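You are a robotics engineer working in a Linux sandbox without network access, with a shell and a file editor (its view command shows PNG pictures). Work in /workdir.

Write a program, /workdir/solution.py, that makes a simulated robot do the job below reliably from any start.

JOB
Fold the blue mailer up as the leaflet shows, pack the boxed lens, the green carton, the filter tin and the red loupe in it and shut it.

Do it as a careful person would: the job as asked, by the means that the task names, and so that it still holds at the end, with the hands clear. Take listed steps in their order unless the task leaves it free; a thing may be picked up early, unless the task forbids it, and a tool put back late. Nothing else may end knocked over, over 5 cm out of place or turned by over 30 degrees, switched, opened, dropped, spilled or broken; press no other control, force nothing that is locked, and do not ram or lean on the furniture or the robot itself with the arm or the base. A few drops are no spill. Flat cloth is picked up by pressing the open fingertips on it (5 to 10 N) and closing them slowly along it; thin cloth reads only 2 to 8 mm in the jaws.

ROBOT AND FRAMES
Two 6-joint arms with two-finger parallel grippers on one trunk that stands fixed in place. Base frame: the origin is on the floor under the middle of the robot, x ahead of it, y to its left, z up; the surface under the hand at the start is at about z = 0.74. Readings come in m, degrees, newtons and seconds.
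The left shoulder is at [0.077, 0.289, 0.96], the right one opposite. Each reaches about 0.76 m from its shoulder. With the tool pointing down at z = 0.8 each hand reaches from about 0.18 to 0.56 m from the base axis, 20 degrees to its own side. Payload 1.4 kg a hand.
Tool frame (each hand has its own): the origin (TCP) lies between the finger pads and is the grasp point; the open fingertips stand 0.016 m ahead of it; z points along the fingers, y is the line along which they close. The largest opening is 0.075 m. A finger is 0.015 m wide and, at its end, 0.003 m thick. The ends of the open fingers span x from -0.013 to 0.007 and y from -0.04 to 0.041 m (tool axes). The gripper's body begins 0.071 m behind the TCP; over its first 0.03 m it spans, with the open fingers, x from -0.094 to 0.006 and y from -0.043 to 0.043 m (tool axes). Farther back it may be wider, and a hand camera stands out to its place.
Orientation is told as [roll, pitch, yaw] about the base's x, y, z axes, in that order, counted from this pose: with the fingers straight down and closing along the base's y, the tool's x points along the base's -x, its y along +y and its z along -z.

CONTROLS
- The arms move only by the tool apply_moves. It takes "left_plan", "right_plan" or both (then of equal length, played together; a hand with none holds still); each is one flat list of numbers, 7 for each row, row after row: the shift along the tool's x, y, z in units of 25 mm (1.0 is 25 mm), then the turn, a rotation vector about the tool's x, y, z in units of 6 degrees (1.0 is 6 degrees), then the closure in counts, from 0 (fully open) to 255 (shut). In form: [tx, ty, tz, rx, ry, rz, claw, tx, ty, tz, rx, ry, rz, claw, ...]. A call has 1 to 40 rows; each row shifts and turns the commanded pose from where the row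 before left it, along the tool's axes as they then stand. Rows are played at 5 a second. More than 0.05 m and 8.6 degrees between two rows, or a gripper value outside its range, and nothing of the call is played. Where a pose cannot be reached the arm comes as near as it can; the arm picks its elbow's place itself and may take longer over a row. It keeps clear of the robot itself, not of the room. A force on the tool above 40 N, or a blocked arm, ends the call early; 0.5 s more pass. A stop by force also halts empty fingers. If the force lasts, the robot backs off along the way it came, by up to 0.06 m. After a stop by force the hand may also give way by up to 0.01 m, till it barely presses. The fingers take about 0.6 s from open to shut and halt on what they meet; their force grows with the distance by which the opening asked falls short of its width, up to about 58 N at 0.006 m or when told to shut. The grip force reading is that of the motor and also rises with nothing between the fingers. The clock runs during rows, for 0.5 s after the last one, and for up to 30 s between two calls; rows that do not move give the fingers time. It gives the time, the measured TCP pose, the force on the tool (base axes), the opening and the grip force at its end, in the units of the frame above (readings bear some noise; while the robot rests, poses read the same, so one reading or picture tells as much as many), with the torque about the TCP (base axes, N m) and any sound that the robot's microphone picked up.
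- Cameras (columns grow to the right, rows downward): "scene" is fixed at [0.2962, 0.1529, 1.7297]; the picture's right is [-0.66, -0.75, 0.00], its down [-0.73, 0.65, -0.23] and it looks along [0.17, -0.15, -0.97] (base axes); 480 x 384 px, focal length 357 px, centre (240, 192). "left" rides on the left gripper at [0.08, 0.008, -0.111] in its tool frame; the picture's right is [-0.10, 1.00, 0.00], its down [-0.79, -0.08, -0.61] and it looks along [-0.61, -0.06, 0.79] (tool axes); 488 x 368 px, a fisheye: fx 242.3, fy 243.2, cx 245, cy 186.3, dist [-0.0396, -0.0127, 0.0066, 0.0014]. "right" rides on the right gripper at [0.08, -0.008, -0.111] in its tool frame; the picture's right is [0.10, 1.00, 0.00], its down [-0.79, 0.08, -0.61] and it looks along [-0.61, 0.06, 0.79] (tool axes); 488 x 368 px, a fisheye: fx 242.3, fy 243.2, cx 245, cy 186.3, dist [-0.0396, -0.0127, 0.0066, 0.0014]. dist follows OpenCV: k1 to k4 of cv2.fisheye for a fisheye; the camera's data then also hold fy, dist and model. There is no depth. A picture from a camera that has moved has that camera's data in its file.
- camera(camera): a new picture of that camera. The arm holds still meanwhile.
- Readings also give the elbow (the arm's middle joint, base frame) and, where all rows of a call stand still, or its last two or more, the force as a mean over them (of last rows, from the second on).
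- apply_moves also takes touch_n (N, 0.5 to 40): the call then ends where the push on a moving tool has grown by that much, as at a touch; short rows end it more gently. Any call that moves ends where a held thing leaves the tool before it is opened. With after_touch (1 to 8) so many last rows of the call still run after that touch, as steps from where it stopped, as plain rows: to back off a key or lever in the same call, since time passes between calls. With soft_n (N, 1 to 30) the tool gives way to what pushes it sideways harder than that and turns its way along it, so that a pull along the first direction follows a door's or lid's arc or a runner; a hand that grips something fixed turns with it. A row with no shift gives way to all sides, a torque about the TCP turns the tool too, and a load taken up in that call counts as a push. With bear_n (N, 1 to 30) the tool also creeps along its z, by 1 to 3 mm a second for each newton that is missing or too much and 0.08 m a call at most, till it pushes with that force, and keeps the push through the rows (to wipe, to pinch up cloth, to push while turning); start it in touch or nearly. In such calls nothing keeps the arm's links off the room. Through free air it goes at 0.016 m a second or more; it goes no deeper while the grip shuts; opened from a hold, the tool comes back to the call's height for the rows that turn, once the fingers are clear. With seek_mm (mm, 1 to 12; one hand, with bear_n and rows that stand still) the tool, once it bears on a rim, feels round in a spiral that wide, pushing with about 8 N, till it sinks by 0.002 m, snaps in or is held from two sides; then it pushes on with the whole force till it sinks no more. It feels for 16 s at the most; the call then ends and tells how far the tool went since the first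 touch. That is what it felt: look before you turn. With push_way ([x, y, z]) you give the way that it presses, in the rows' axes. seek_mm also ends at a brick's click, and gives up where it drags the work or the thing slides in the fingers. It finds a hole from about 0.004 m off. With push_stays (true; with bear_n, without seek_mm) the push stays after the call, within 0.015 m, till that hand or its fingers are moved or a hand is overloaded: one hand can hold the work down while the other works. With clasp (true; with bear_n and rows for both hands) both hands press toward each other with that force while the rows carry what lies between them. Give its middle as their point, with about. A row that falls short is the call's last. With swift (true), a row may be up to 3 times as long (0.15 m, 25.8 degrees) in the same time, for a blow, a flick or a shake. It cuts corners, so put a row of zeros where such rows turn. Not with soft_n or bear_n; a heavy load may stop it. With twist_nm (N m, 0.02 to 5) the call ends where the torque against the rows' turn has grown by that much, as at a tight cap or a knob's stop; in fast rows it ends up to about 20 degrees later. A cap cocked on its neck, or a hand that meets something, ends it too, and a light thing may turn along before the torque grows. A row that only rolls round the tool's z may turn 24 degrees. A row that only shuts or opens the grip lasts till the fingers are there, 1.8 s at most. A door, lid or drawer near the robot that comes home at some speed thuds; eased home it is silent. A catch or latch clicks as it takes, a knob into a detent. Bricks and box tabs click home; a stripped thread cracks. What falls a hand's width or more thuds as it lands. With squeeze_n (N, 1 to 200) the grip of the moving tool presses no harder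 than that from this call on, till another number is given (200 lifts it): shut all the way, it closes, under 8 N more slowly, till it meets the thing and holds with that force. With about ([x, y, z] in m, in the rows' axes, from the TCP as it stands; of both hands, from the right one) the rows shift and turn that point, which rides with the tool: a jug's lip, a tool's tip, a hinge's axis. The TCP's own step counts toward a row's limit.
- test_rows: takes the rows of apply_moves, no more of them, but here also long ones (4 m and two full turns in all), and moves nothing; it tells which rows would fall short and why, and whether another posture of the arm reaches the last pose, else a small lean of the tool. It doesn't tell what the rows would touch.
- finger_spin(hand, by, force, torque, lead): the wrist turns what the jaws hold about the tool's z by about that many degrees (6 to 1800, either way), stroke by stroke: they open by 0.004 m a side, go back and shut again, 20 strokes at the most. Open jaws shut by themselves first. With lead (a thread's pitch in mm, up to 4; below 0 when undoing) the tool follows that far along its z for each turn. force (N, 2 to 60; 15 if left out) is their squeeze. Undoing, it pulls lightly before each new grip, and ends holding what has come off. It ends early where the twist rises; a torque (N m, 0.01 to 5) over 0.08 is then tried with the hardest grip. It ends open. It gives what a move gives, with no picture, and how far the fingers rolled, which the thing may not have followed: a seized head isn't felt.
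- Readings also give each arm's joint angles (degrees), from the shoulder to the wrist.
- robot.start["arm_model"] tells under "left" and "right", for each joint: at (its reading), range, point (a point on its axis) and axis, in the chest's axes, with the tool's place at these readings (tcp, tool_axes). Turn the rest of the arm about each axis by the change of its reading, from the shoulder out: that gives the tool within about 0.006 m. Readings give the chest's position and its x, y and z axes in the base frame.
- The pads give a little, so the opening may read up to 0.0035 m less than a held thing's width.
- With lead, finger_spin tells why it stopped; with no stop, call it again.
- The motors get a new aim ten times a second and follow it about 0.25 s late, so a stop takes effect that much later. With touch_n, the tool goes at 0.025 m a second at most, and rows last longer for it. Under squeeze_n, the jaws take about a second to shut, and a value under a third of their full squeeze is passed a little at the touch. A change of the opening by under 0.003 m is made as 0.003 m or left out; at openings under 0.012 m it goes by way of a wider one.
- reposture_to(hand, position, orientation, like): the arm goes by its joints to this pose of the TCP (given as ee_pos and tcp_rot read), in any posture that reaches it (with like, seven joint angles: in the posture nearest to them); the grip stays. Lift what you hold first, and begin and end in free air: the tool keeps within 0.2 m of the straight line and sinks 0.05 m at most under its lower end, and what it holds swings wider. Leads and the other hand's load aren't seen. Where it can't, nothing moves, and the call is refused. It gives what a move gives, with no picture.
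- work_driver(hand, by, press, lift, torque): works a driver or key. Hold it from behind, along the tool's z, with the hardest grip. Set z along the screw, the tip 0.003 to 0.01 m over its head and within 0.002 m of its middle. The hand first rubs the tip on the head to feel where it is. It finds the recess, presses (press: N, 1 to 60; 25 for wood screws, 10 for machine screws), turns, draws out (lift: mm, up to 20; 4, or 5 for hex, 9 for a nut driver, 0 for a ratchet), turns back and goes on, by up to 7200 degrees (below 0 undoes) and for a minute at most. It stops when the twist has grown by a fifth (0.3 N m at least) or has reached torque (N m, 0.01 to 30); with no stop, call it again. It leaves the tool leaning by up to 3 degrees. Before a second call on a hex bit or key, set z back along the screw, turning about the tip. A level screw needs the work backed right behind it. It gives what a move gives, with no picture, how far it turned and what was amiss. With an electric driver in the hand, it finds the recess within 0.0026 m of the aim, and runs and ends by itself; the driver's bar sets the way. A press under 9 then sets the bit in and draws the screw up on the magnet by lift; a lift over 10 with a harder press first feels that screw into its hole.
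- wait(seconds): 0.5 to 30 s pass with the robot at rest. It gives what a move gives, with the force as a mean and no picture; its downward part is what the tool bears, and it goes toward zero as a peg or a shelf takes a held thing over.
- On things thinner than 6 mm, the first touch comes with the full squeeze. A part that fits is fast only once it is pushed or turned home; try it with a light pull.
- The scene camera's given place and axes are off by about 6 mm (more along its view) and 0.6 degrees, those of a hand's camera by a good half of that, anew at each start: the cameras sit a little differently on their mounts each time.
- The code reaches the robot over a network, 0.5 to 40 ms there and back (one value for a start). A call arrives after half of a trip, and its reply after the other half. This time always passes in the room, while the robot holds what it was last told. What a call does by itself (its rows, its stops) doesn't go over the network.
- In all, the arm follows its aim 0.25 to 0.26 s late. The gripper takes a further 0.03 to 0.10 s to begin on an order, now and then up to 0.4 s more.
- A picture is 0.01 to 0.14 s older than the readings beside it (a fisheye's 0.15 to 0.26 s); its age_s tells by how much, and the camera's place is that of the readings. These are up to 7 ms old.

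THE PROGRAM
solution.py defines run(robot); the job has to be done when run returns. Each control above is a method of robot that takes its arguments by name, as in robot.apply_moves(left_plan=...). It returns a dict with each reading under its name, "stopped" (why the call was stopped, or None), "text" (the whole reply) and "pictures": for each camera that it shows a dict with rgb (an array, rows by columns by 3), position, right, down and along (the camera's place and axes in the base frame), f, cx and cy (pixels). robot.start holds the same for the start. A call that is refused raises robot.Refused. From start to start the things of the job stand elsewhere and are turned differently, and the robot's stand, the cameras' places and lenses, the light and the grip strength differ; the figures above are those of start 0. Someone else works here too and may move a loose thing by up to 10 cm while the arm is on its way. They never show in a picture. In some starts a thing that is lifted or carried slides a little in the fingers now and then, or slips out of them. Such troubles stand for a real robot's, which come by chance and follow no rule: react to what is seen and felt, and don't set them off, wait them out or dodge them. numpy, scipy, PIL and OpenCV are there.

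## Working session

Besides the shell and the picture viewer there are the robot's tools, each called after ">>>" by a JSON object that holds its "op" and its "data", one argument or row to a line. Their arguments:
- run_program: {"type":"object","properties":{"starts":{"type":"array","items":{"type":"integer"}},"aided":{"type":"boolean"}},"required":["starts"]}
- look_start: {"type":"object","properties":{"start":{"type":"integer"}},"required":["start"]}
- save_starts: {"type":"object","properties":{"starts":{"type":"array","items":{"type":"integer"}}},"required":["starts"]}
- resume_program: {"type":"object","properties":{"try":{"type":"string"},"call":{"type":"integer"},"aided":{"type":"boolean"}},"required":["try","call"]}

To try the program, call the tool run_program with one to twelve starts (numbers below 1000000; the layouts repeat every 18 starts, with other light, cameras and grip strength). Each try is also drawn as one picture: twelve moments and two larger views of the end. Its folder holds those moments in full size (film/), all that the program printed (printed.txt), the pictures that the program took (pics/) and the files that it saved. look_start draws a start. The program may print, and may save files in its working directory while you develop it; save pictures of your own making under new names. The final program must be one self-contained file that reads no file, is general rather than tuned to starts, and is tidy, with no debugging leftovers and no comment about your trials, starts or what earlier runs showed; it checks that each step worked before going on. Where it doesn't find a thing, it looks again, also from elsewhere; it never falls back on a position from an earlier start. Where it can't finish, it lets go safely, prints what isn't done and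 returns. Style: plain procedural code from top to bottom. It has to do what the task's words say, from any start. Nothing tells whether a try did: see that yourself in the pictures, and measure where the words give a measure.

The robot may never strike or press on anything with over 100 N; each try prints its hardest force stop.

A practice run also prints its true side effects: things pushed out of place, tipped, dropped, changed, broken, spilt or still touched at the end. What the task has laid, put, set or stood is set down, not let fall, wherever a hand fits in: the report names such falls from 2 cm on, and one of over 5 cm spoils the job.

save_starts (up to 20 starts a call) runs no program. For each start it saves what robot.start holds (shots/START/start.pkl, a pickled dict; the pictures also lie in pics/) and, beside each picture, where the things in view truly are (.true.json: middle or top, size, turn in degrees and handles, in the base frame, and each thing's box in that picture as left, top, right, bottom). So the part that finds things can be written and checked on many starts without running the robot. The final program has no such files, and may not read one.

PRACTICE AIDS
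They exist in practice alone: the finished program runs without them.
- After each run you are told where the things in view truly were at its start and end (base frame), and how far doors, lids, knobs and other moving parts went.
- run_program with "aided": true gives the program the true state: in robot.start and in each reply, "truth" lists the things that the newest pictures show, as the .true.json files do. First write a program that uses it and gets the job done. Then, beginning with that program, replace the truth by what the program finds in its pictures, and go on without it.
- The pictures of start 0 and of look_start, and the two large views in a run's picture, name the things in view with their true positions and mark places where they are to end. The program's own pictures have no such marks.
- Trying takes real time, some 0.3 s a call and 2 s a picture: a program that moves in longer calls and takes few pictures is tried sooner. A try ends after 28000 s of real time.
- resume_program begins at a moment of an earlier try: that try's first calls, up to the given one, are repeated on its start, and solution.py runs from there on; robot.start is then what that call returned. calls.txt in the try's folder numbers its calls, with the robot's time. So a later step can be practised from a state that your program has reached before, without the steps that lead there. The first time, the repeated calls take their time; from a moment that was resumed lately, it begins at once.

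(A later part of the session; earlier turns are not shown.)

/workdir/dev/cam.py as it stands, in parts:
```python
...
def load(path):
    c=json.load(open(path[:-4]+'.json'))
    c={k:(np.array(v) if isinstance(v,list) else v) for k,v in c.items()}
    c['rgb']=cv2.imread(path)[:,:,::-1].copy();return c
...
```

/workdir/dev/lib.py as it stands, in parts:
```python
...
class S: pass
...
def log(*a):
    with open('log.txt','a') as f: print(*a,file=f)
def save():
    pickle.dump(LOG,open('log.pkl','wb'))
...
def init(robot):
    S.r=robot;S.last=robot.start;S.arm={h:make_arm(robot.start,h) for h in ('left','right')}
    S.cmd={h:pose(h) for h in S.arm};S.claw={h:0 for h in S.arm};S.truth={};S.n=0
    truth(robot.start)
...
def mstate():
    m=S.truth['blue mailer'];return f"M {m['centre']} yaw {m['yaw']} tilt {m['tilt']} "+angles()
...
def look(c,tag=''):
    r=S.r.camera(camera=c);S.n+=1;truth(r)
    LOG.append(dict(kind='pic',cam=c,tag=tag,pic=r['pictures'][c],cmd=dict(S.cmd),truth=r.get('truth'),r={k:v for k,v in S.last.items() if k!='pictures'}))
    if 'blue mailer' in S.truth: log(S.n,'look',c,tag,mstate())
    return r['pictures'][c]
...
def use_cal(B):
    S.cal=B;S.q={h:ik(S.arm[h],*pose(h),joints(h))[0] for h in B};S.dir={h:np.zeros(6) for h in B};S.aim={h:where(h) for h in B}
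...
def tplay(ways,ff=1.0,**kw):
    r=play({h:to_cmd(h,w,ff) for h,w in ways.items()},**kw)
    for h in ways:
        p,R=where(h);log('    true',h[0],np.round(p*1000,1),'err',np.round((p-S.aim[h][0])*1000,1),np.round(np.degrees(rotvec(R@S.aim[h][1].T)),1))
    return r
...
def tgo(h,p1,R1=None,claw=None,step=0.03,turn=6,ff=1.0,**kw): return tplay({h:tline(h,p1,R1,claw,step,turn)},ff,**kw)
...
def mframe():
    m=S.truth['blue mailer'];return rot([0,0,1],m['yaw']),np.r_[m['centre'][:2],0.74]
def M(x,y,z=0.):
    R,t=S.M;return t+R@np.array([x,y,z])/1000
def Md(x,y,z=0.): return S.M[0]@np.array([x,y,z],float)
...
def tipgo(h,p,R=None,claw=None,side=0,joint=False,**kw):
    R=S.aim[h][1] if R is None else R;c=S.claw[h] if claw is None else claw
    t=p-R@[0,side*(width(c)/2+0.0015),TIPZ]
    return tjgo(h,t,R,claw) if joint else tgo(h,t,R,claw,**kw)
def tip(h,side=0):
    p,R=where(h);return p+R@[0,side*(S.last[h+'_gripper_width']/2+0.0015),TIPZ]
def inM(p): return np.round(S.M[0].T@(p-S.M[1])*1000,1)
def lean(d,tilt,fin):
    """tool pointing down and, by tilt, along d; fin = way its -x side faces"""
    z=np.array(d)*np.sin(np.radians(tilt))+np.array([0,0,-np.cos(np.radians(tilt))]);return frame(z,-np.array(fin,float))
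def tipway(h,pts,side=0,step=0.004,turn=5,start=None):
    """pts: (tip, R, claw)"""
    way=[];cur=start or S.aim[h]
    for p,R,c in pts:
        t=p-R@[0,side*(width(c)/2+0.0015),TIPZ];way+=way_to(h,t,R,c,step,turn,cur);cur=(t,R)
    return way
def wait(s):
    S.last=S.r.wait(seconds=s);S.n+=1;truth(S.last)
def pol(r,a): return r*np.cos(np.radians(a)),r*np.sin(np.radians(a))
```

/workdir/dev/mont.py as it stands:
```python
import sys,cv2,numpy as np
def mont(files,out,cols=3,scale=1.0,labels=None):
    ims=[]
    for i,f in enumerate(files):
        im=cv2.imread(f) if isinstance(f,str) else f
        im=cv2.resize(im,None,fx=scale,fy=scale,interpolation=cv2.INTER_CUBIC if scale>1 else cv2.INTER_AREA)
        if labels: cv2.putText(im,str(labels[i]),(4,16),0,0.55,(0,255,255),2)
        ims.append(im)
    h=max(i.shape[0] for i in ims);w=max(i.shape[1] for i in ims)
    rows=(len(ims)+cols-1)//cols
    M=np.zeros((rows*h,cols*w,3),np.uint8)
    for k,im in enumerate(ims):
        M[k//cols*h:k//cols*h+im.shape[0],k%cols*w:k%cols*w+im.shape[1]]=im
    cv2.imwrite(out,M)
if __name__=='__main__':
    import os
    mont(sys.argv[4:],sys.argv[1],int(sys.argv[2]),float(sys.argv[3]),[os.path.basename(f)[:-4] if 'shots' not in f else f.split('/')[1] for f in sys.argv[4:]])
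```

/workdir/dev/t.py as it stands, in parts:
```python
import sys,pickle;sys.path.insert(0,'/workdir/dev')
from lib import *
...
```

```bash
cd /workdir; cat > solution.py <<'E'
import sys;sys.path.insert(0,'/workdir/dev')
from lib import *
def run(robot):
  init(robot);use_cal(pickle.load(open('/workdir/dev/B7.pkl','rb')));S.M=mframe()
  try:
    tipgo('left',M(-60,0,50),lean(Md(1,0),0,Md(-1,0.5)),0,joint=True)
    tipgo('left',M(-60,0,-28),step=0.008)
    h='right';R=lean(Md(-1,0),8,Md(0,1));y=82;c=60
    def P(r,a): x,z=pol(r,a);return M(90+x,y,z+1.5)
    def rep(t): look(h);log('TIP',t,inM(tip(h,-1)),S.last[h+'_force'],mstate())
    tipgo(h,M(153,y,50),R,c,-1,joint=True)
    tipgo(h,M(153,y,0),side=-1,step=0.008)
    tipgo(h,M(131,y,0),side=-1,step=0.003);rep('edge')
    tplay({h:tipway(h,[(M(128,y,20),R,c),(M(122,y,32),R,c),(M(116,y,38),R,c)],-1,0.002)});rep('45')
    for top in (60,90,110,130,150,170):
        pts=[(P(42,a),R,c) for a in np.arange(50,top-4,8)]+[(P(42,top-4),R,c)]
        tplay({h:tipway(h,pts,-1,0.005)});rep(f'held {top}')
        tplay({h:tipway(h,pts[::-1]+[(P(44,25),R,c)],-1,0.01)});rep(f'free {top}')
        if top in (90,170):
            wait(10);rep('10 s');wait(30);rep('40 s')
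  finally: save()
E
```

```text
(no output)
```

>>> {"op": "run_program", "data": {
  "starts": [7],
  "aided": true
}}

```text
start 7: the program ran to its end; ended at 142 s after 40 calls; force stops 0; side effects: mailer is still touched; picture: runs/012_start7/film.png
truly, at the start (base frame, m): blue mailer middle [0.346, -0.045, 0.741], turned -90.0 degrees; boxed lens middle [0.488, 0.225, 0.753], turned 117.0 degrees; blue mailer inside top [0.35, -0.045, 0.743], turned -90.0 degrees; green carton middle [0.392, 0.282, 0.751], turned 154.0 degrees; filter tin middle [0.4, -0.363, 0.75], turned -111.0 degrees; red loupe middle [0.481, -0.302, 0.754], turned 150.0 degrees; blue mailer right inner wall middle [0.345, -0.232, 0.741], turned to 0.0 degrees (shut 90.0, open 0.0); blue mailer right wall top middle [0.345, -0.2, 0.741], turned to 0.0 degrees (shut 90.0, open 0.0); blue mailer right outer wall middle [0.346, -0.168, 0.741], turned to -0.0 degrees (shut 90.0, open 0.0); blue mailer right back ear middle [0.432, -0.162, 0.741], turned to 0.0 degrees (shut 90.0, open 0.0); blue mailer right front ear middle [0.259, -0.161, 0.741], turned to -0.0 degrees (shut 90.0, open 0.0); blue mailer right lid wing middle [0.521, -0.149, 0.741], turned to 0.0 degrees (shut 90.0, open 0.0); blue mailer left front ear middle [0.26, 0.071, 0.741], turned to -0.0 degrees (shut 90.0, open 0.0); blue mailer left outer wall middle [0.347, 0.077, 0.741], turned to -0.0 degrees (shut 90.0, open 0.0); blue mailer left wall top middle [0.347, 0.11, 0.741], turned to 0.0 degrees (shut 90.0, open 0.0); blue mailer back wall middle [0.434, -0.046, 0.741], turned to -0.0 degrees (shut 90.0, open 0.0)
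truly, at the end (base frame, m): blue mailer middle [0.347, -0.046, 0.741], turned -90.0 degrees; boxed lens middle [0.488, 0.225, 0.753], turned 117.0 degrees; blue mailer inside top [0.351, -0.046, 0.743], turned -90.0 degrees; green carton middle [0.392, 0.282, 0.751], turned 154.0 degrees; filter tin middle [0.4, -0.363, 0.75], turned -111.0 degrees; red loupe middle [0.481, -0.302, 0.754], turned 150.0 degrees; blue mailer right back ear middle [0.433, -0.138, 0.768], turned to 88.7 degrees (shut 90.0, open 0.0); blue mailer left outer wall middle [0.348, 0.076, 0.741], turned to 0.0 degrees (shut 90.0, open 0.0); blue mailer right outer wall middle [0.346, -0.169, 0.742], turned to 0.0 degrees (shut 90.0, open 0.0); blue mailer left wall top middle [0.348, 0.108, 0.742], turned to -0.0 degrees (shut 90.0, open 0.0); blue mailer right lid wing middle [0.522, -0.151, 0.742], turned to 0.0 degrees (shut 90.0, open 0.0); blue mailer left front ear middle [0.261, 0.07, 0.741], turned to 0.0 degrees (shut 90.0, open 0.0); blue mailer left back ear middle [0.435, 0.069, 0.742], turned to 0.0 degrees (shut 90.0, open 0.0); blue mailer right wall top middle [0.346, -0.201, 0.742], turned to -0.0 degrees (shut 90.0, open 0.0); blue mailer back wall middle [0.435, -0.047, 0.741], turned to 0.0 degrees (shut 90.0, open 0.0); blue mailer front wall middle [0.259, -0.046, 0.742], turned to -0.0 degrees (shut 90.0, open 0.0)
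truly, parts that move: blue mailer right inner wall turns from 90 (shut) to 0 (open) degrees: 0 at the start, 0 to 0 on the way, -0 at the end; blue mailer right wall top turns from 90 (shut) to 0 (open) degrees: 0 at the start, 0 to 0 on the way, -0 at the end; blue mailer right outer wall turns from 90 (shut) to 0 (open) degrees: -0 at the start, -0 to -0 on the way, 0 at the end; blue mailer right back ear turns from 90 (shut) to 0 (open) degrees: 0 at the start, 0 to 165.5 on the way, 88.7 at the end; blue mailer right front ear turns from 90 (shut) to 0 (open) degrees: -0 at the start, -0 to -0 on the way, -0 at the end; blue mailer right lid wing turns from 90 (shut) to 0 (open) degrees: 0 at the start, 0 to 0 on the way, 0 at the end; blue mailer left front ear turns from 90 (shut) to 0 (open) degrees: -0 at the start, -0 to -0 on the way, 0 at the end; blue mailer left outer wall turns from 90 (shut) to 0 (open) degrees: -0 at the start, -0 to -0 on the way, 0 at the end
```

```bash
cd /workdir; grep -E "TIP|---|UNRE" runs/012*/log.txt | cut -c1-170;  python3 dev/mont.py view/a.png 4 0.7 $(ls runs/012*/pics/*right.png | sed -n '3p;5p;6p;7p;12p;13p;16p;17p')
```

```text
TIP edge [145.8  80.    0.9] [-1.9, -4.4, 1.4] M [0.346, -0.045, 0.741] yaw -90.0 tilt 0 
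TIP 45 [131.2  81.1  39.6] [0.3, -2.9, 0.5] M [0.346, -0.045, 0.741] yaw -90.0 tilt 0 rbe=43
TIP held 60 [131.6  80.8  38.3] [-1.5, -2.8, 1.7] M [0.346, -0.045, 0.741] yaw -90.0 tilt 0 rbe=43
TIP free 60 [142.5  80.6  21.9] [1.5, -2.0, 0.7] M [0.346, -0.045, 0.741] yaw -90.0 tilt 0 rbe=22
TIP held 90 [111.1  80.9  51.7] [-0.3, -2.9, 4.8] M [0.346, -0.045, 0.741] yaw -90.0 tilt 0 rbe=69
TIP free 90 [142.2  80.5  22.8] [0.3, -2.2, 2.0] M [0.346, -0.045, 0.741] yaw -90.0 tilt 0 rbe=24
TIP 10 s [142.6  80.8  22.1] [-0.1, -1.9, 2.1] M [0.346, -0.045, 0.741] yaw -90.0 tilt 0 rbe=22
TIP 40 s [143.4  80.9  20.5] [0.1, -2.5, 0.3] M [0.347, -0.046, 0.741] yaw -90.0 tilt 0 rbe=21
TIP held 110 [83.8 81.  55.2] [-1.7, -0.6, 3.8] M [0.347, -0.046, 0.741] yaw -90.0 tilt 0 rbe=100
TIP free 110 [141.8  80.6  23.9] [0.0, -1.8, 1.8] M [0.347, -0.046, 0.741] yaw -90.0 tilt 0 rbe=25
TIP held 130 [61.5 82.8 45.2] [-0.4, -0.2, 2.4] M [0.347, -0.046, 0.741] yaw -90.0 tilt 0 rbe=128
TIP free 130 [141.4  81.3  24.7] [-0.4, -2.3, 1.7] M [0.347, -0.046, 0.741] yaw -90.0 tilt 0 rbe=26
TIP held 150 [54.5 81.7 27.4] [-1.9, -0.8, -0.2] M [0.347, -0.046, 0.741] yaw -90.0 tilt 0 rbe=148
TIP free 150 [127.8  82.6  21. ] [0.0, -0.6, -0.3] M [0.347, -0.046, 0.741] yaw -90.0 tilt 0 rbe=77
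TIP held 170 [51.9 82.8 13.6] [-1.8, -1.5, 0.4] M [0.347, -0.046, 0.741] yaw -90.0 tilt 0 rbe=166
TIP free 170 [129.   82.3  20.6] [0.8, -0.1, -0.4] M [0.347, -0.046, 0.741] yaw -90.0 tilt 0 rbe=89
TIP 10 s [129.6  81.6  19.9] [-0.6, 0.8, 0.6] M [0.347, -0.046, 0.741] yaw -90.0 tilt 0 rbe=89
TIP 40 s [130.6  79.8  17.5] [-0.8, -1.1, -0.3] M [0.347, -0.046, 0.741] yaw -90.0 tilt 0 rbe=89
```

View /workdir/view/a.png

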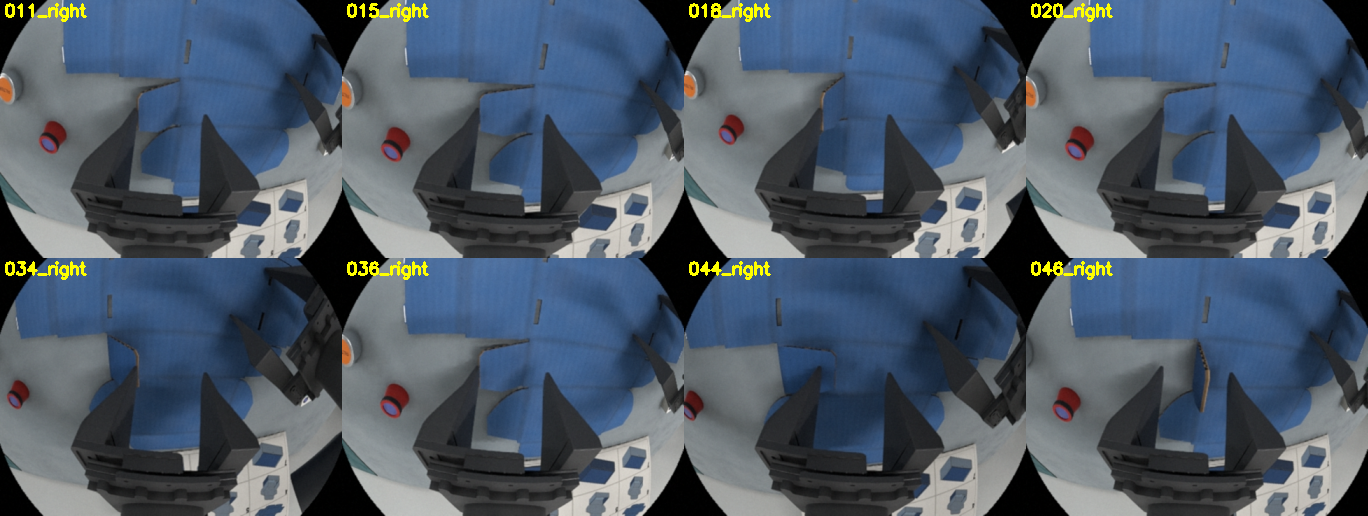

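```bash
cd /workdir
cat > solution.py <<'E'
import sys;sys.path.insert(0,'/workdir/dev')
from lib import *
def run(robot):
  init(robot);use_cal(pickle.load(open('/workdir/dev/B7.pkl','rb')));S.M=mframe()
  try:
    tipgo('left',M(-70,0,50),lean(Md(1,0),0,Md(-1,0.5)),0,joint=True)
    tipgo('left',M(-70,0,-28),step=0.008)
    h='right';R=lean(Md(-1,0),22,Md(0,1));y=0;c=255
    def rep(t,pic=0):
        if pic: look(h)
        log('TIP',t,inM(tip(h,1)),S.last[h+'_force'],mstate(),[l for l in S.last['text'].split('\n') if 'sound' in l.lower() or 'click' in l])
    tipgo(h,M(225,y,50),R,c,1,joint=True);look(h)
    tipgo(h,M(225,y,0),side=1,step=0.008)
    tipgo(h,M(201,y,0),side=1,step=0.003);rep('edge')
    for x,z in [(198,25),(188,50),(172,72),(150,90),(125,98),(100,95),(85,85),(70,78),(55,70)]:
        tipgo(h,M(x,y,z),side=1,step=0.003);rep((x,z),z in (25,90,85,70))
    R=lean(Md(-1,0),0,Md(0,1));tipgo(h,M(50,y,68),R,side=1);rep('upright')
    for c in (220,180,140,100): tipgo(h,M(50,y,68),R,c,side=1)
    rep('open',1)
    for x,z,c in [(50,55,100),(52,40,100),(55,25,110),(65,20,150),(75,18,185),(82,18,210),(86,18,230)]:
        tplay({h:tipway(h,[(M(x,y,z),R,c)],1,0.004)});rep((x,z,c),c in (110,185,230))
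    tgo(h,S.aim[h][0],R,150);tgo(h,S.aim[h][0]+[0,0,0.08]);rep('off',1)
  finally: save()
E
```

```text
(no output)
```

>>> {"op": "run_program", "data": {
  "starts": [7],
  "aided": true
}}

```text
start 7: the program ran to its end; ended at 47 s after 38 calls; force stops 0; side effects: mailer is still touched; picture: runs/013_start7/film.png
truly, at the start (base frame, m): blue mailer middle [0.346, -0.045, 0.741], turned -90.0 degrees; boxed lens middle [0.488, 0.225, 0.753], turned 117.0 degrees; blue mailer inside top [0.35, -0.045, 0.743], turned -90.0 degrees; green carton middle [0.392, 0.282, 0.751], turned 154.0 degrees; filter tin middle [0.4, -0.363, 0.75], turned -111.0 degrees; red loupe middle [0.481, -0.302, 0.754], turned 150.0 degrees; blue mailer right inner wall middle [0.345, -0.232, 0.741], turned to 0.0 degrees (shut 90.0, open 0.0); blue mailer right wall top middle [0.345, -0.2, 0.741], turned to 0.0 degrees (shut 90.0, open 0.0); blue mailer right outer wall middle [0.346, -0.168, 0.741], turned to -0.0 degrees (shut 90.0, open 0.0); blue mailer right back ear middle [0.432, -0.162, 0.741], turned to 0.0 degrees (shut 90.0, open 0.0); blue mailer right front ear middle [0.259, -0.161, 0.741], turned to -0.0 degrees (shut 90.0, open 0.0); blue mailer right lid wing middle [0.521, -0.149, 0.741], turned to 0.0 degrees (shut 90.0, open 0.0); blue mailer left front ear middle [0.26, 0.071, 0.741], turned to -0.0 degrees (shut 90.0, open 0.0); blue mailer left outer wall middle [0.347, 0.077, 0.741], turned to -0.0 degrees (shut 90.0, open 0.0); blue mailer left wall top middle [0.347, 0.11, 0.741], turned to 0.0 degrees (shut 90.0, open 0.0); blue mailer back wall middle [0.434, -0.046, 0.741], turned to -0.0 degrees (shut 90.0, open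 0.0)
truly, at the end (base frame, m): blue mailer middle [0.346, -0.046, 0.741], turned -90.0 degrees; boxed lens middle [0.488, 0.225, 0.753], turned 117.0 degrees; blue mailer inside top [0.35, -0.046, 0.743], turned -90.0 degrees; green carton middle [0.392, 0.282, 0.751], turned 154.0 degrees; filter tin middle [0.4, -0.363, 0.75], turned -111.0 degrees; red loupe middle [0.481, -0.302, 0.754], turned 150.0 degrees; blue mailer left outer wall middle [0.347, 0.077, 0.741], turned to 0.0 degrees (shut 90.0, open 0.0); blue mailer left wall top middle [0.347, 0.109, 0.742], turned to -0.0 degrees (shut 90.0, open 0.0); blue mailer left front ear middle [0.261, 0.071, 0.742], turned to 0.0 degrees (shut 90.0, open 0.0); blue mailer left back ear middle [0.434, 0.07, 0.741], turned to 0.0 degrees (shut 90.0, open 0.0); blue mailer left inner wall middle [0.348, 0.141, 0.742], turned to -0.0 degrees (shut 90.0, open 0.0); blue mailer front wall middle [0.259, -0.045, 0.742], turned to -0.0 degrees (shut 90.0, open 0.0); blue mailer right outer wall middle [0.346, -0.168, 0.741], turned to -0.0 degrees (shut 90.0, open 0.0); blue mailer back wall middle [0.435, -0.046, 0.741], turned to 0.0 degrees (shut 90.0, open 0.0); blue mailer right wall top middle [0.345, -0.201, 0.742], turned to 0.1 degrees (shut 90.0, open 0.0); blue mailer right front ear middle [0.259, -0.161, 0.742], turned to -0.0 degrees (shut 90.0, open 0.0)
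truly, parts that move: blue mailer right inner wall turns from 90 (shut) to 0 (open) degrees: 0 at the start, 0 to 4 on the way, 0.3 at the end; blue mailer right wall top turns from 90 (shut) to 0 (open) degrees: 0 at the start, 0 to 4.4 on the way, 0.1 at the end; blue mailer right outer wall turns from 90 (shut) to 0 (open) degrees: -0 at the start, -0 to 4.6 on the way, -0 at the end; blue mailer right back ear turns from 90 (shut) to 0 (open) degrees: 0 at the start, 0 to 0 on the way, 0 at the end; blue mailer right front ear turns from 90 (shut) to 0 (open) degrees: -0 at the start, -0 to -0 on the way, -0 at the end; blue mailer right lid wing turns from 90 (shut) to 0 (open) degrees: 0 at the start, 0 to 0 on the way, 0 at the end; blue mailer left front ear turns from 90 (shut) to 0 (open) degrees: -0 at the start, -0 to -0 on the way, 0 at the end; blue mailer left outer wall turns from 90 (shut) to 0 (open) degrees: -0 at the start, -0 to -0 on the way, 0 at the end
```

```bash
cd /workdir; grep -E "TIP|---|UNRE" runs/013*/log.txt | cut -c1-170;  python3 dev/mont.py view/a.png 4 0.7 $(ls runs/013*/pics/*right.png | tail -8)
```

```text
TIP edge [214.    1.3   1.8] [1.4, -5.5, 6.0] M [0.346, -0.045, 0.741] yaw -90.0 tilt 0  []
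TIP (198, 25) [212.    0.7  20.9] [0.0, -4.4, -0.3] M [0.346, -0.045, 0.741] yaw -90.0 tilt 0 riw=4 row=5 rwt=4 []
TIP (188, 50) [188.5   0.1  49.6] [0.5, -0.3, -0.3] M [0.346, -0.045, 0.741] yaw -90.0 tilt 0  []
TIP (172, 72) [171.8  -1.   71.4] [0.5, 0.3, -1.4] M [0.346, -0.045, 0.741] yaw -90.0 tilt 0  []
TIP (150, 90) [150.2  -1.2  89.1] [0.0, -0.6, -0.3] M [0.346, -0.045, 0.741] yaw -90.0 tilt 0  []
TIP (125, 98) [125.5  -1.8  97.5] [0.1, -0.8, -0.2] M [0.346, -0.045, 0.741] yaw -90.0 tilt 0  []
TIP (100, 95) [100.1  -0.8  92.7] [0.0, -0.1, -0.2] M [0.346, -0.046, 0.741] yaw -90.0 tilt 0  []
TIP (85, 85) [85.7  0.7 83. ] [-0.6, 0.2, -0.4] M [0.346, -0.046, 0.741] yaw -90.0 tilt 0  []
TIP (70, 78) [70.2 -0.7 75.7] [-2.2, -1.0, -0.2] M [0.346, -0.046, 0.741] yaw -90.0 tilt 0  []
TIP (55, 70) [54.1 -0.2 68. ] [-0.7, -0.3, -0.7] M [0.346, -0.046, 0.741] yaw -90.0 tilt 0  []
TIP upright [51.1 -1.  67.1] [-1.0, -1.5, -0.1] M [0.346, -0.046, 0.741] yaw -90.0 tilt 0  []
TIP open [50.9 -0.8 66.7] [0.5, 0.1, -0.6] M [0.346, -0.046, 0.741] yaw -90.0 tilt 0  []
TIP (50, 55, 100) [50.8 -1.2 53.3] [-0.2, -0.6, 0.9] M [0.346, -0.046, 0.741] yaw -90.0 tilt 0  []
TIP (52, 40, 100) [52.1 -1.8 38.3] [-0.2, 0.3, -0.1] M [0.346, -0.046, 0.741] yaw -90.0 tilt 0  []
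TIP (55, 25, 110) [56.3 -1.3 22.9] [0.3, 0.9, 1.4] M [0.346, -0.046, 0.741] yaw -90.0 tilt 0  []
TIP (65, 20, 150) [65.9 -1.4 18.3] [-0.1, 0.3, -0.4] M [0.346, -0.046, 0.741] yaw -90.0 tilt 0  []
TIP (75, 18, 185) [77.7 -2.1 14.8] [0.8, 0.4, -0.7] M [0.346, -0.046, 0.741] yaw -90.0 tilt 0  []
TIP (82, 18, 210) [84.7 -1.4 15.5] [0.7, -0.2, -1.5] M [0.346, -0.046, 0.741] yaw -90.0 tilt 0  []
TIP (86, 18, 230) [87.6 -0.9 16.1] [1.5, 0.7, -0.1] M [0.346, -0.046, 0.741] yaw -90.0 tilt 0  []
TIP off [76.1 -0.  97.8] [-0.4, 0.3, -1.1] M [0.346, -0.046, 0.741] yaw -90.0 tilt 0  []
```

View /workdir/view/a.png

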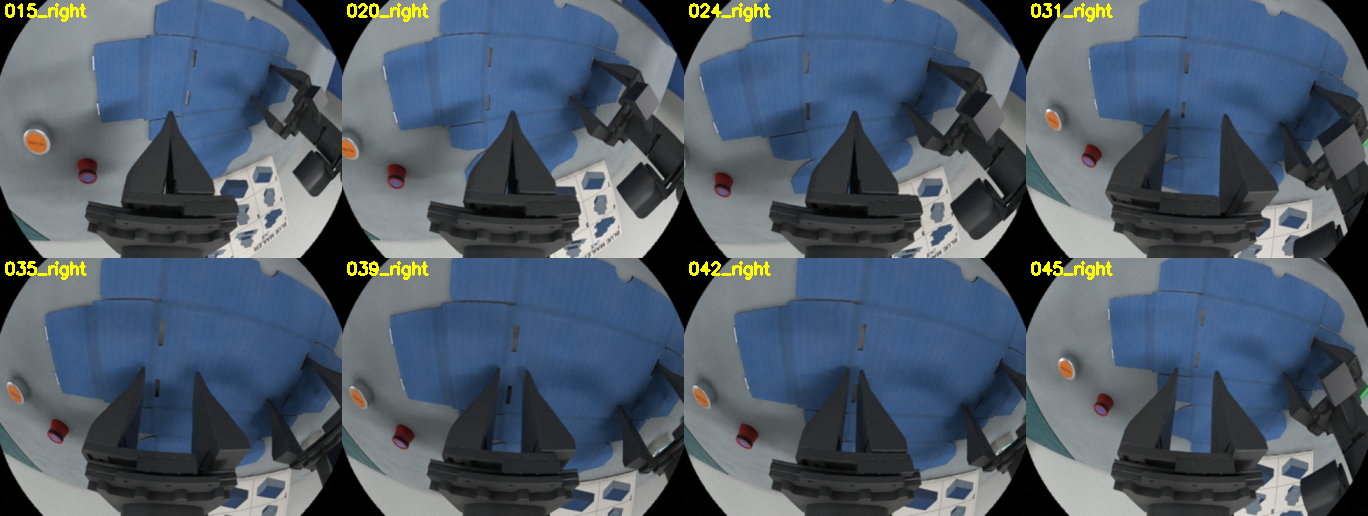

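```bash
cd /workdir; ls -la . dev runs; cat dev/lib.py
```

```text
.:
total 40
drwxr-xr-x  8 agent agent 4096 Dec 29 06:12 .
drwxr-xr-x 22 root  root  4096 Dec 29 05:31 ..
drwxr-xr-x  3 agent agent 4096 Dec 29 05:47 dev
drwxr-xr-x  2 agent agent 4096 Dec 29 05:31 pics
drwxr-xr-x 14 agent agent 4096 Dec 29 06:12 runs
drwxr-xr-x 20 agent agent 4096 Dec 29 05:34 shots
-rw-r--r--  1 agent agent 1273 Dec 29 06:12 solution.py
drwxr-xr-x  3 agent agent 4096 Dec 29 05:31 start0
drwxr-xr-x  2 agent agent 4096 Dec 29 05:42 view

dev:
total 108
drwxr-xr-x 3 agent agent  4096 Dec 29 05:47 .
drwxr-xr-x 8 agent agent  4096 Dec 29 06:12 ..
-rw-r--r-- 1 agent agent  3346 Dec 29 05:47 B7.pkl
drwxr-xr-x 2 agent agent  4096 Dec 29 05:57 __pycache__
-rw-r--r-- 1 agent agent  2130 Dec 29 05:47 cal.py
-rw-r--r-- 1 agent agent 50042 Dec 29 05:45 cal7.pkl
-rw-r--r-- 1 agent agent  1355 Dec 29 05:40 cam.py
-rw-r--r-- 1 agent agent  1146 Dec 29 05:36 geo.py
-rw-r--r-- 1 agent agent  2192 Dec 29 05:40 kin.py
-rw-r--r-- 1 agent agent  6533 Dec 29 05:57 lib.py
-rw-r--r-- 1 agent agent  2405 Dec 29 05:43 model.py
-rw-r--r-- 1 agent agent   858 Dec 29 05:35 mont.py
-rw-r--r-- 1 agent agent   846 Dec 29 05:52 t.py
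-rw-r--r-- 1 agent agent  2926 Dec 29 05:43 vis0.py

runs:
total 56
drwxr-xr-x 14 agent agent 4096 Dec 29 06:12 .
drwxr-xr-x  8 agent agent 4096 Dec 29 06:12 ..
drwxr-xr-x  4 agent agent 4096 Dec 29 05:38 002_start15
drwxr-xr-x  4 agent agent 4096 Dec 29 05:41 003_start9
drwxr-xr-x  4 agent agent 4096 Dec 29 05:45 004_start7
drwxr-xr-x  4 agent agent 4096 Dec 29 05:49 005_start7
drwxr-xr-x  4 agent agent 4096 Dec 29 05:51 006_start7
drwxr-xr-x  4 agent agent 4096 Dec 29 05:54 007_start7
drwxr-xr-x  4 agent agent 4096 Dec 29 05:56 008_start7
drwxr-xr-x  4 agent agent 4096 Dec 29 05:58 009_start7
drwxr-xr-x  4 agent agent 4096 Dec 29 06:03 010_start7
drwxr-xr-x  4 agent agent 4096 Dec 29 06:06 011_start7
drwxr-xr-x  4 agent agent 4096 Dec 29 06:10 012_start7
drwxr-xr-x  4 agent agent 4096 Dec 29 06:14 013_start7
import numpy as np,pickle,sys
from kin import *
np.set_printoptions(suppress=True,linewidth=200,precision=3)
class S: pass
LOG=[]
def log(*a):
    with open('log.txt','a') as f: print(*a,file=f)
def save():
    pickle.dump(LOG,open('log.pkl','wb'))
def pose(h): return np.array(S.last[h+'_ee_pos']),rpy(*S.last[h+'_tcp_rot'])
def joints(h): return np.array(S.last[h+'_joint angles'])[J6]
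def init(robot):
    S.r=robot;S.last=robot.start;S.arm={h:make_arm(robot.start,h) for h in ('left','right')}
    S.cmd={h:pose(h) for h in S.arm};S.claw={h:0 for h in S.arm};S.truth={};S.n=0
    truth(robot.start)
def truth(r):
    for t in r.get('truth',[]): S.truth[t['name'].replace('blue mailer ','')]=t
def angles():
    return ' '.join(f"{''.join(w[0] for w in n.split())}={t['now']:.0f}" for n,t in sorted(S.truth.items()) if 'now' in t and abs(t['now'])>0.6)
def mstate():
    m=S.truth['blue mailer'];return f"M {m['centre']} yaw {m['yaw']} tilt {m['tilt']} "+angles()
def rows(h,way):
    p,R=S.cmd[h];out=[]
    for p1,R1,c in way:
        out+=list(R.T@(p1-p)/0.025)+list(np.degrees(rotvec(R.T@R1))/6)+[c];p,R=p1,R1
    return [float(v) for v in out]
def line(p,R,p1,R1,c0,c1,n):
    rv=rotvec(R.T@R1)
    return [(p+(p1-p)*k/n,R@Rot.from_rotvec(rv*k/n).as_matrix(),c1) for k in range(1,n+1)]
def play(ways,**kw):
    n=max(len(w) for w in ways.values())
    ways={h:w+[w[-1]]*(n-len(w)) for h,w in ways.items()}
    for i in range(0,n,40):
        S.last=S.r.apply_moves(**{h+'_plan':rows(h,w[i:i+40]) for h,w in ways.items()},**kw);S.n+=1
        truth(S.last)
        for h,w in ways.items():
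            S.cmd[h]=w[i:i+40][-1][:2];S.claw[h]=w[i:i+40][-1][2]
            q,Q=pose(h)
            log(S.n,h,'p',np.round(q*1000,1),'err',np.round((q-S.cmd[h][0])*1000,1),np.round(np.degrees(rotvec(Q@S.cmd[h][1].T)),1),'F',S.last[h+'_force'],'w',S.last[h+'_gripper_width'],S.last['stopped'] or '',[l for l in S.last['text'].split('\n') if 'sound' in l or 'hear' in l or 'short' in l] or '')
        LOG.append(dict(kind='move',cmd=dict(S.cmd),r={k:v for k,v in S.last.items() if k!='pictures'}))
        if 'out of reach' in S.last['text']: raise RuntimeError([l for l in S.last['text'].split('\n') if 'reach' in l])
        if S.last['stopped']: break
    return S.last
def way_to(h,p1,R1=None,claw=None,step=0.03,turn=7,start=None):
    p,R=start or S.cmd[h];p1=np.array(p1,float);R1=R if R1 is None else R1;claw=S.claw[h] if claw is None else claw
    n=int(max(1,np.ceil(np.linalg.norm(p1-p)/step),np.ceil(np.degrees(np.linalg.norm(rotvec(R.T@R1)))/turn)))
    return line(p,R,p1,R1,S.claw[h],claw,n)
def go(h,p1,R1=None,claw=None,step=0.03,turn=7,**kw):
    return play({h:way_to(h,p1,R1,claw,step,turn)},**kw)
def joint_way(h,p1,R1,claw=None):
    A=S.arm[h];q0,_=ik(A,*S.cmd[h],joints(h));q1,e=ik(A,np.array(p1,float),R1)
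    assert e<1e-3,('unreachable',h,p1,q1,e)
    claw=S.claw[h] if claw is None else claw
    n=1
    while True:
        w=[fk(A,q0+(q1-q0)*k/n) for k in range(n+1)]
        if all(np.linalg.norm(a[0]-b[0])<0.04 and np.degrees(np.linalg.norm(rotvec(a[1].T@b[1])))<8 for a,b in zip(w,w[1:])): break
        n+=1
    return [(p,R,claw) for p,R in w[1:]]
def jgo(h,p1,R1,claw=None): return play({h:joint_way(h,p1,R1,claw)})
def look(c,tag=''):
    r=S.r.camera(camera=c);S.n+=1;truth(r)
    LOG.append(dict(kind='pic',cam=c,tag=tag,pic=r['pictures'][c],cmd=dict(S.cmd),truth=r.get('truth'),r={k:v for k,v in S.last.items() if k!='pictures'}))
    if 'blue mailer' in S.truth: log(S.n,'look',c,tag,mstate())
    return r['pictures'][c]
# ---- calibrated layer
from cal import *
BAND=np.array([0.25,0.75,0.55,0.45,0.45,0.35])
def use_cal(B):
    S.cal=B;S.q={h:ik(S.arm[h],*pose(h),joints(h))[0] for h in B};S.dir={h:np.zeros(6) for h in B};S.aim={h:where(h) for h in B}
def qread(h): return ik(S.arm[h],*pose(h),joints(h))[0]
def where(h): return true_fk(S.cal[h],qread(h))
def to_cmd(h,way,ff=1.0):
    out=[]
    for p,R,c in way:
        q,e=true_ik(S.cal[h],p,R,S.q[h])
        if e>2e-3: log('UNREACH',h,p,q,e)
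        S.dir[h]=np.clip(S.dir[h]+(q-S.q[h])/0.15,-1,1);S.q[h]=q
        A=S.arm[h];out.append((*fk(A,np.clip(q+ff*BAND*S.dir[h],A['rng'][:,0]+.5,A['rng'][:,1]-.5)),c));S.aim[h]=(p,R)
    return out
def tplay(ways,ff=1.0,**kw):
    r=play({h:to_cmd(h,w,ff) for h,w in ways.items()},**kw)
    for h in ways:
        p,R=where(h);log('    true',h[0],np.round(p*1000,1),'err',np.round((p-S.aim[h][0])*1000,1),np.round(np.degrees(rotvec(R@S.aim[h][1].T)),1))
    return r
def tline(h,p1,R1=None,claw=None,step=0.03,turn=6,start=None): return way_to(h,p1,R1,claw,step,turn,start or S.aim[h])
def tgo(h,p1,R1=None,claw=None,step=0.03,turn=6,ff=1.0,**kw): return tplay({h:tline(h,p1,R1,claw,step,turn)},ff,**kw)
def tjway(h,p1,R1,claw=None):
    B=S.cal[h];q0=S.q[h];q1,e=true_ik(B,np.array(p1,float),R1);assert e<1e-3,('unreachable',h,p1,q1,e)
    claw=S.claw[h] if claw is None else claw;n=1
    while True:
        w=[true_fk(B,q0+(q1-q0)*k/n) for k in range(n+1)]
        if all(np.linalg.norm(a[0]-b[0])<0.033 and np.degrees(np.linalg.norm(rotvec(a[1].T@b[1])))<6.5 for a,b in zip(w,w[1:])): break
        n+=1
    return [(p,R,claw) for p,R in w[1:]]
def tjgo(h,p1,R1,claw=None): return tplay({h:tjway(h,p1,R1,claw)})
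TIPZ=0.0135
def mframe():
    m=S.truth['blue mailer'];return rot([0,0,1],m['yaw']),np.r_[m['centre'][:2],0.74]
def M(x,y,z=0.):
    R,t=S.M;return t+R@np.array([x,y,z])/1000
def Md(x,y,z=0.): return S.M[0]@np.array([x,y,z],float)
def width(claw): return 0.075*(1-claw/255)
def tipgo(h,p,R=None,claw=None,side=0,joint=False,**kw):
    R=S.aim[h][1] if R is None else R;c=S.claw[h] if claw is None else claw
    t=p-R@[0,side*(width(c)/2+0.0015),TIPZ]
    return tjgo(h,t,R,claw) if joint else tgo(h,t,R,claw,**kw)
def tip(h,side=0):
    p,R=where(h);return p+R@[0,side*(S.last[h+'_gripper_width']/2+0.0015),TIPZ]
def inM(p): return np.round(S.M[0].T@(p-S.M[1])*1000,1)
def lean(d,tilt,fin):
    """tool pointing down and, by tilt, along d; fin = way its -x side faces"""
    z=np.array(d)*np.sin(np.radians(tilt))+np.array([0,0,-np.cos(np.radians(tilt))]);return frame(z,-np.array(fin,float))
def tipway(h,pts,side=0,step=0.004,turn=5,start=None):
    """pts: (tip, R, claw)"""
    way=[];cur=start or S.aim[h]
    for p,R,c in pts:
        t=p-R@[0,side*(width(c)/2+0.0015),TIPZ];way+=way_to(h,t,R,c,step,turn,cur);cur=(t,R)
    return way
def wait(s):
    S.last=S.r.wait(seconds=s);S.n+=1;truth(S.last)
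def pol(r,a): return r*np.cos(np.radians(a)),r*np.sin(np.radians(a))
```

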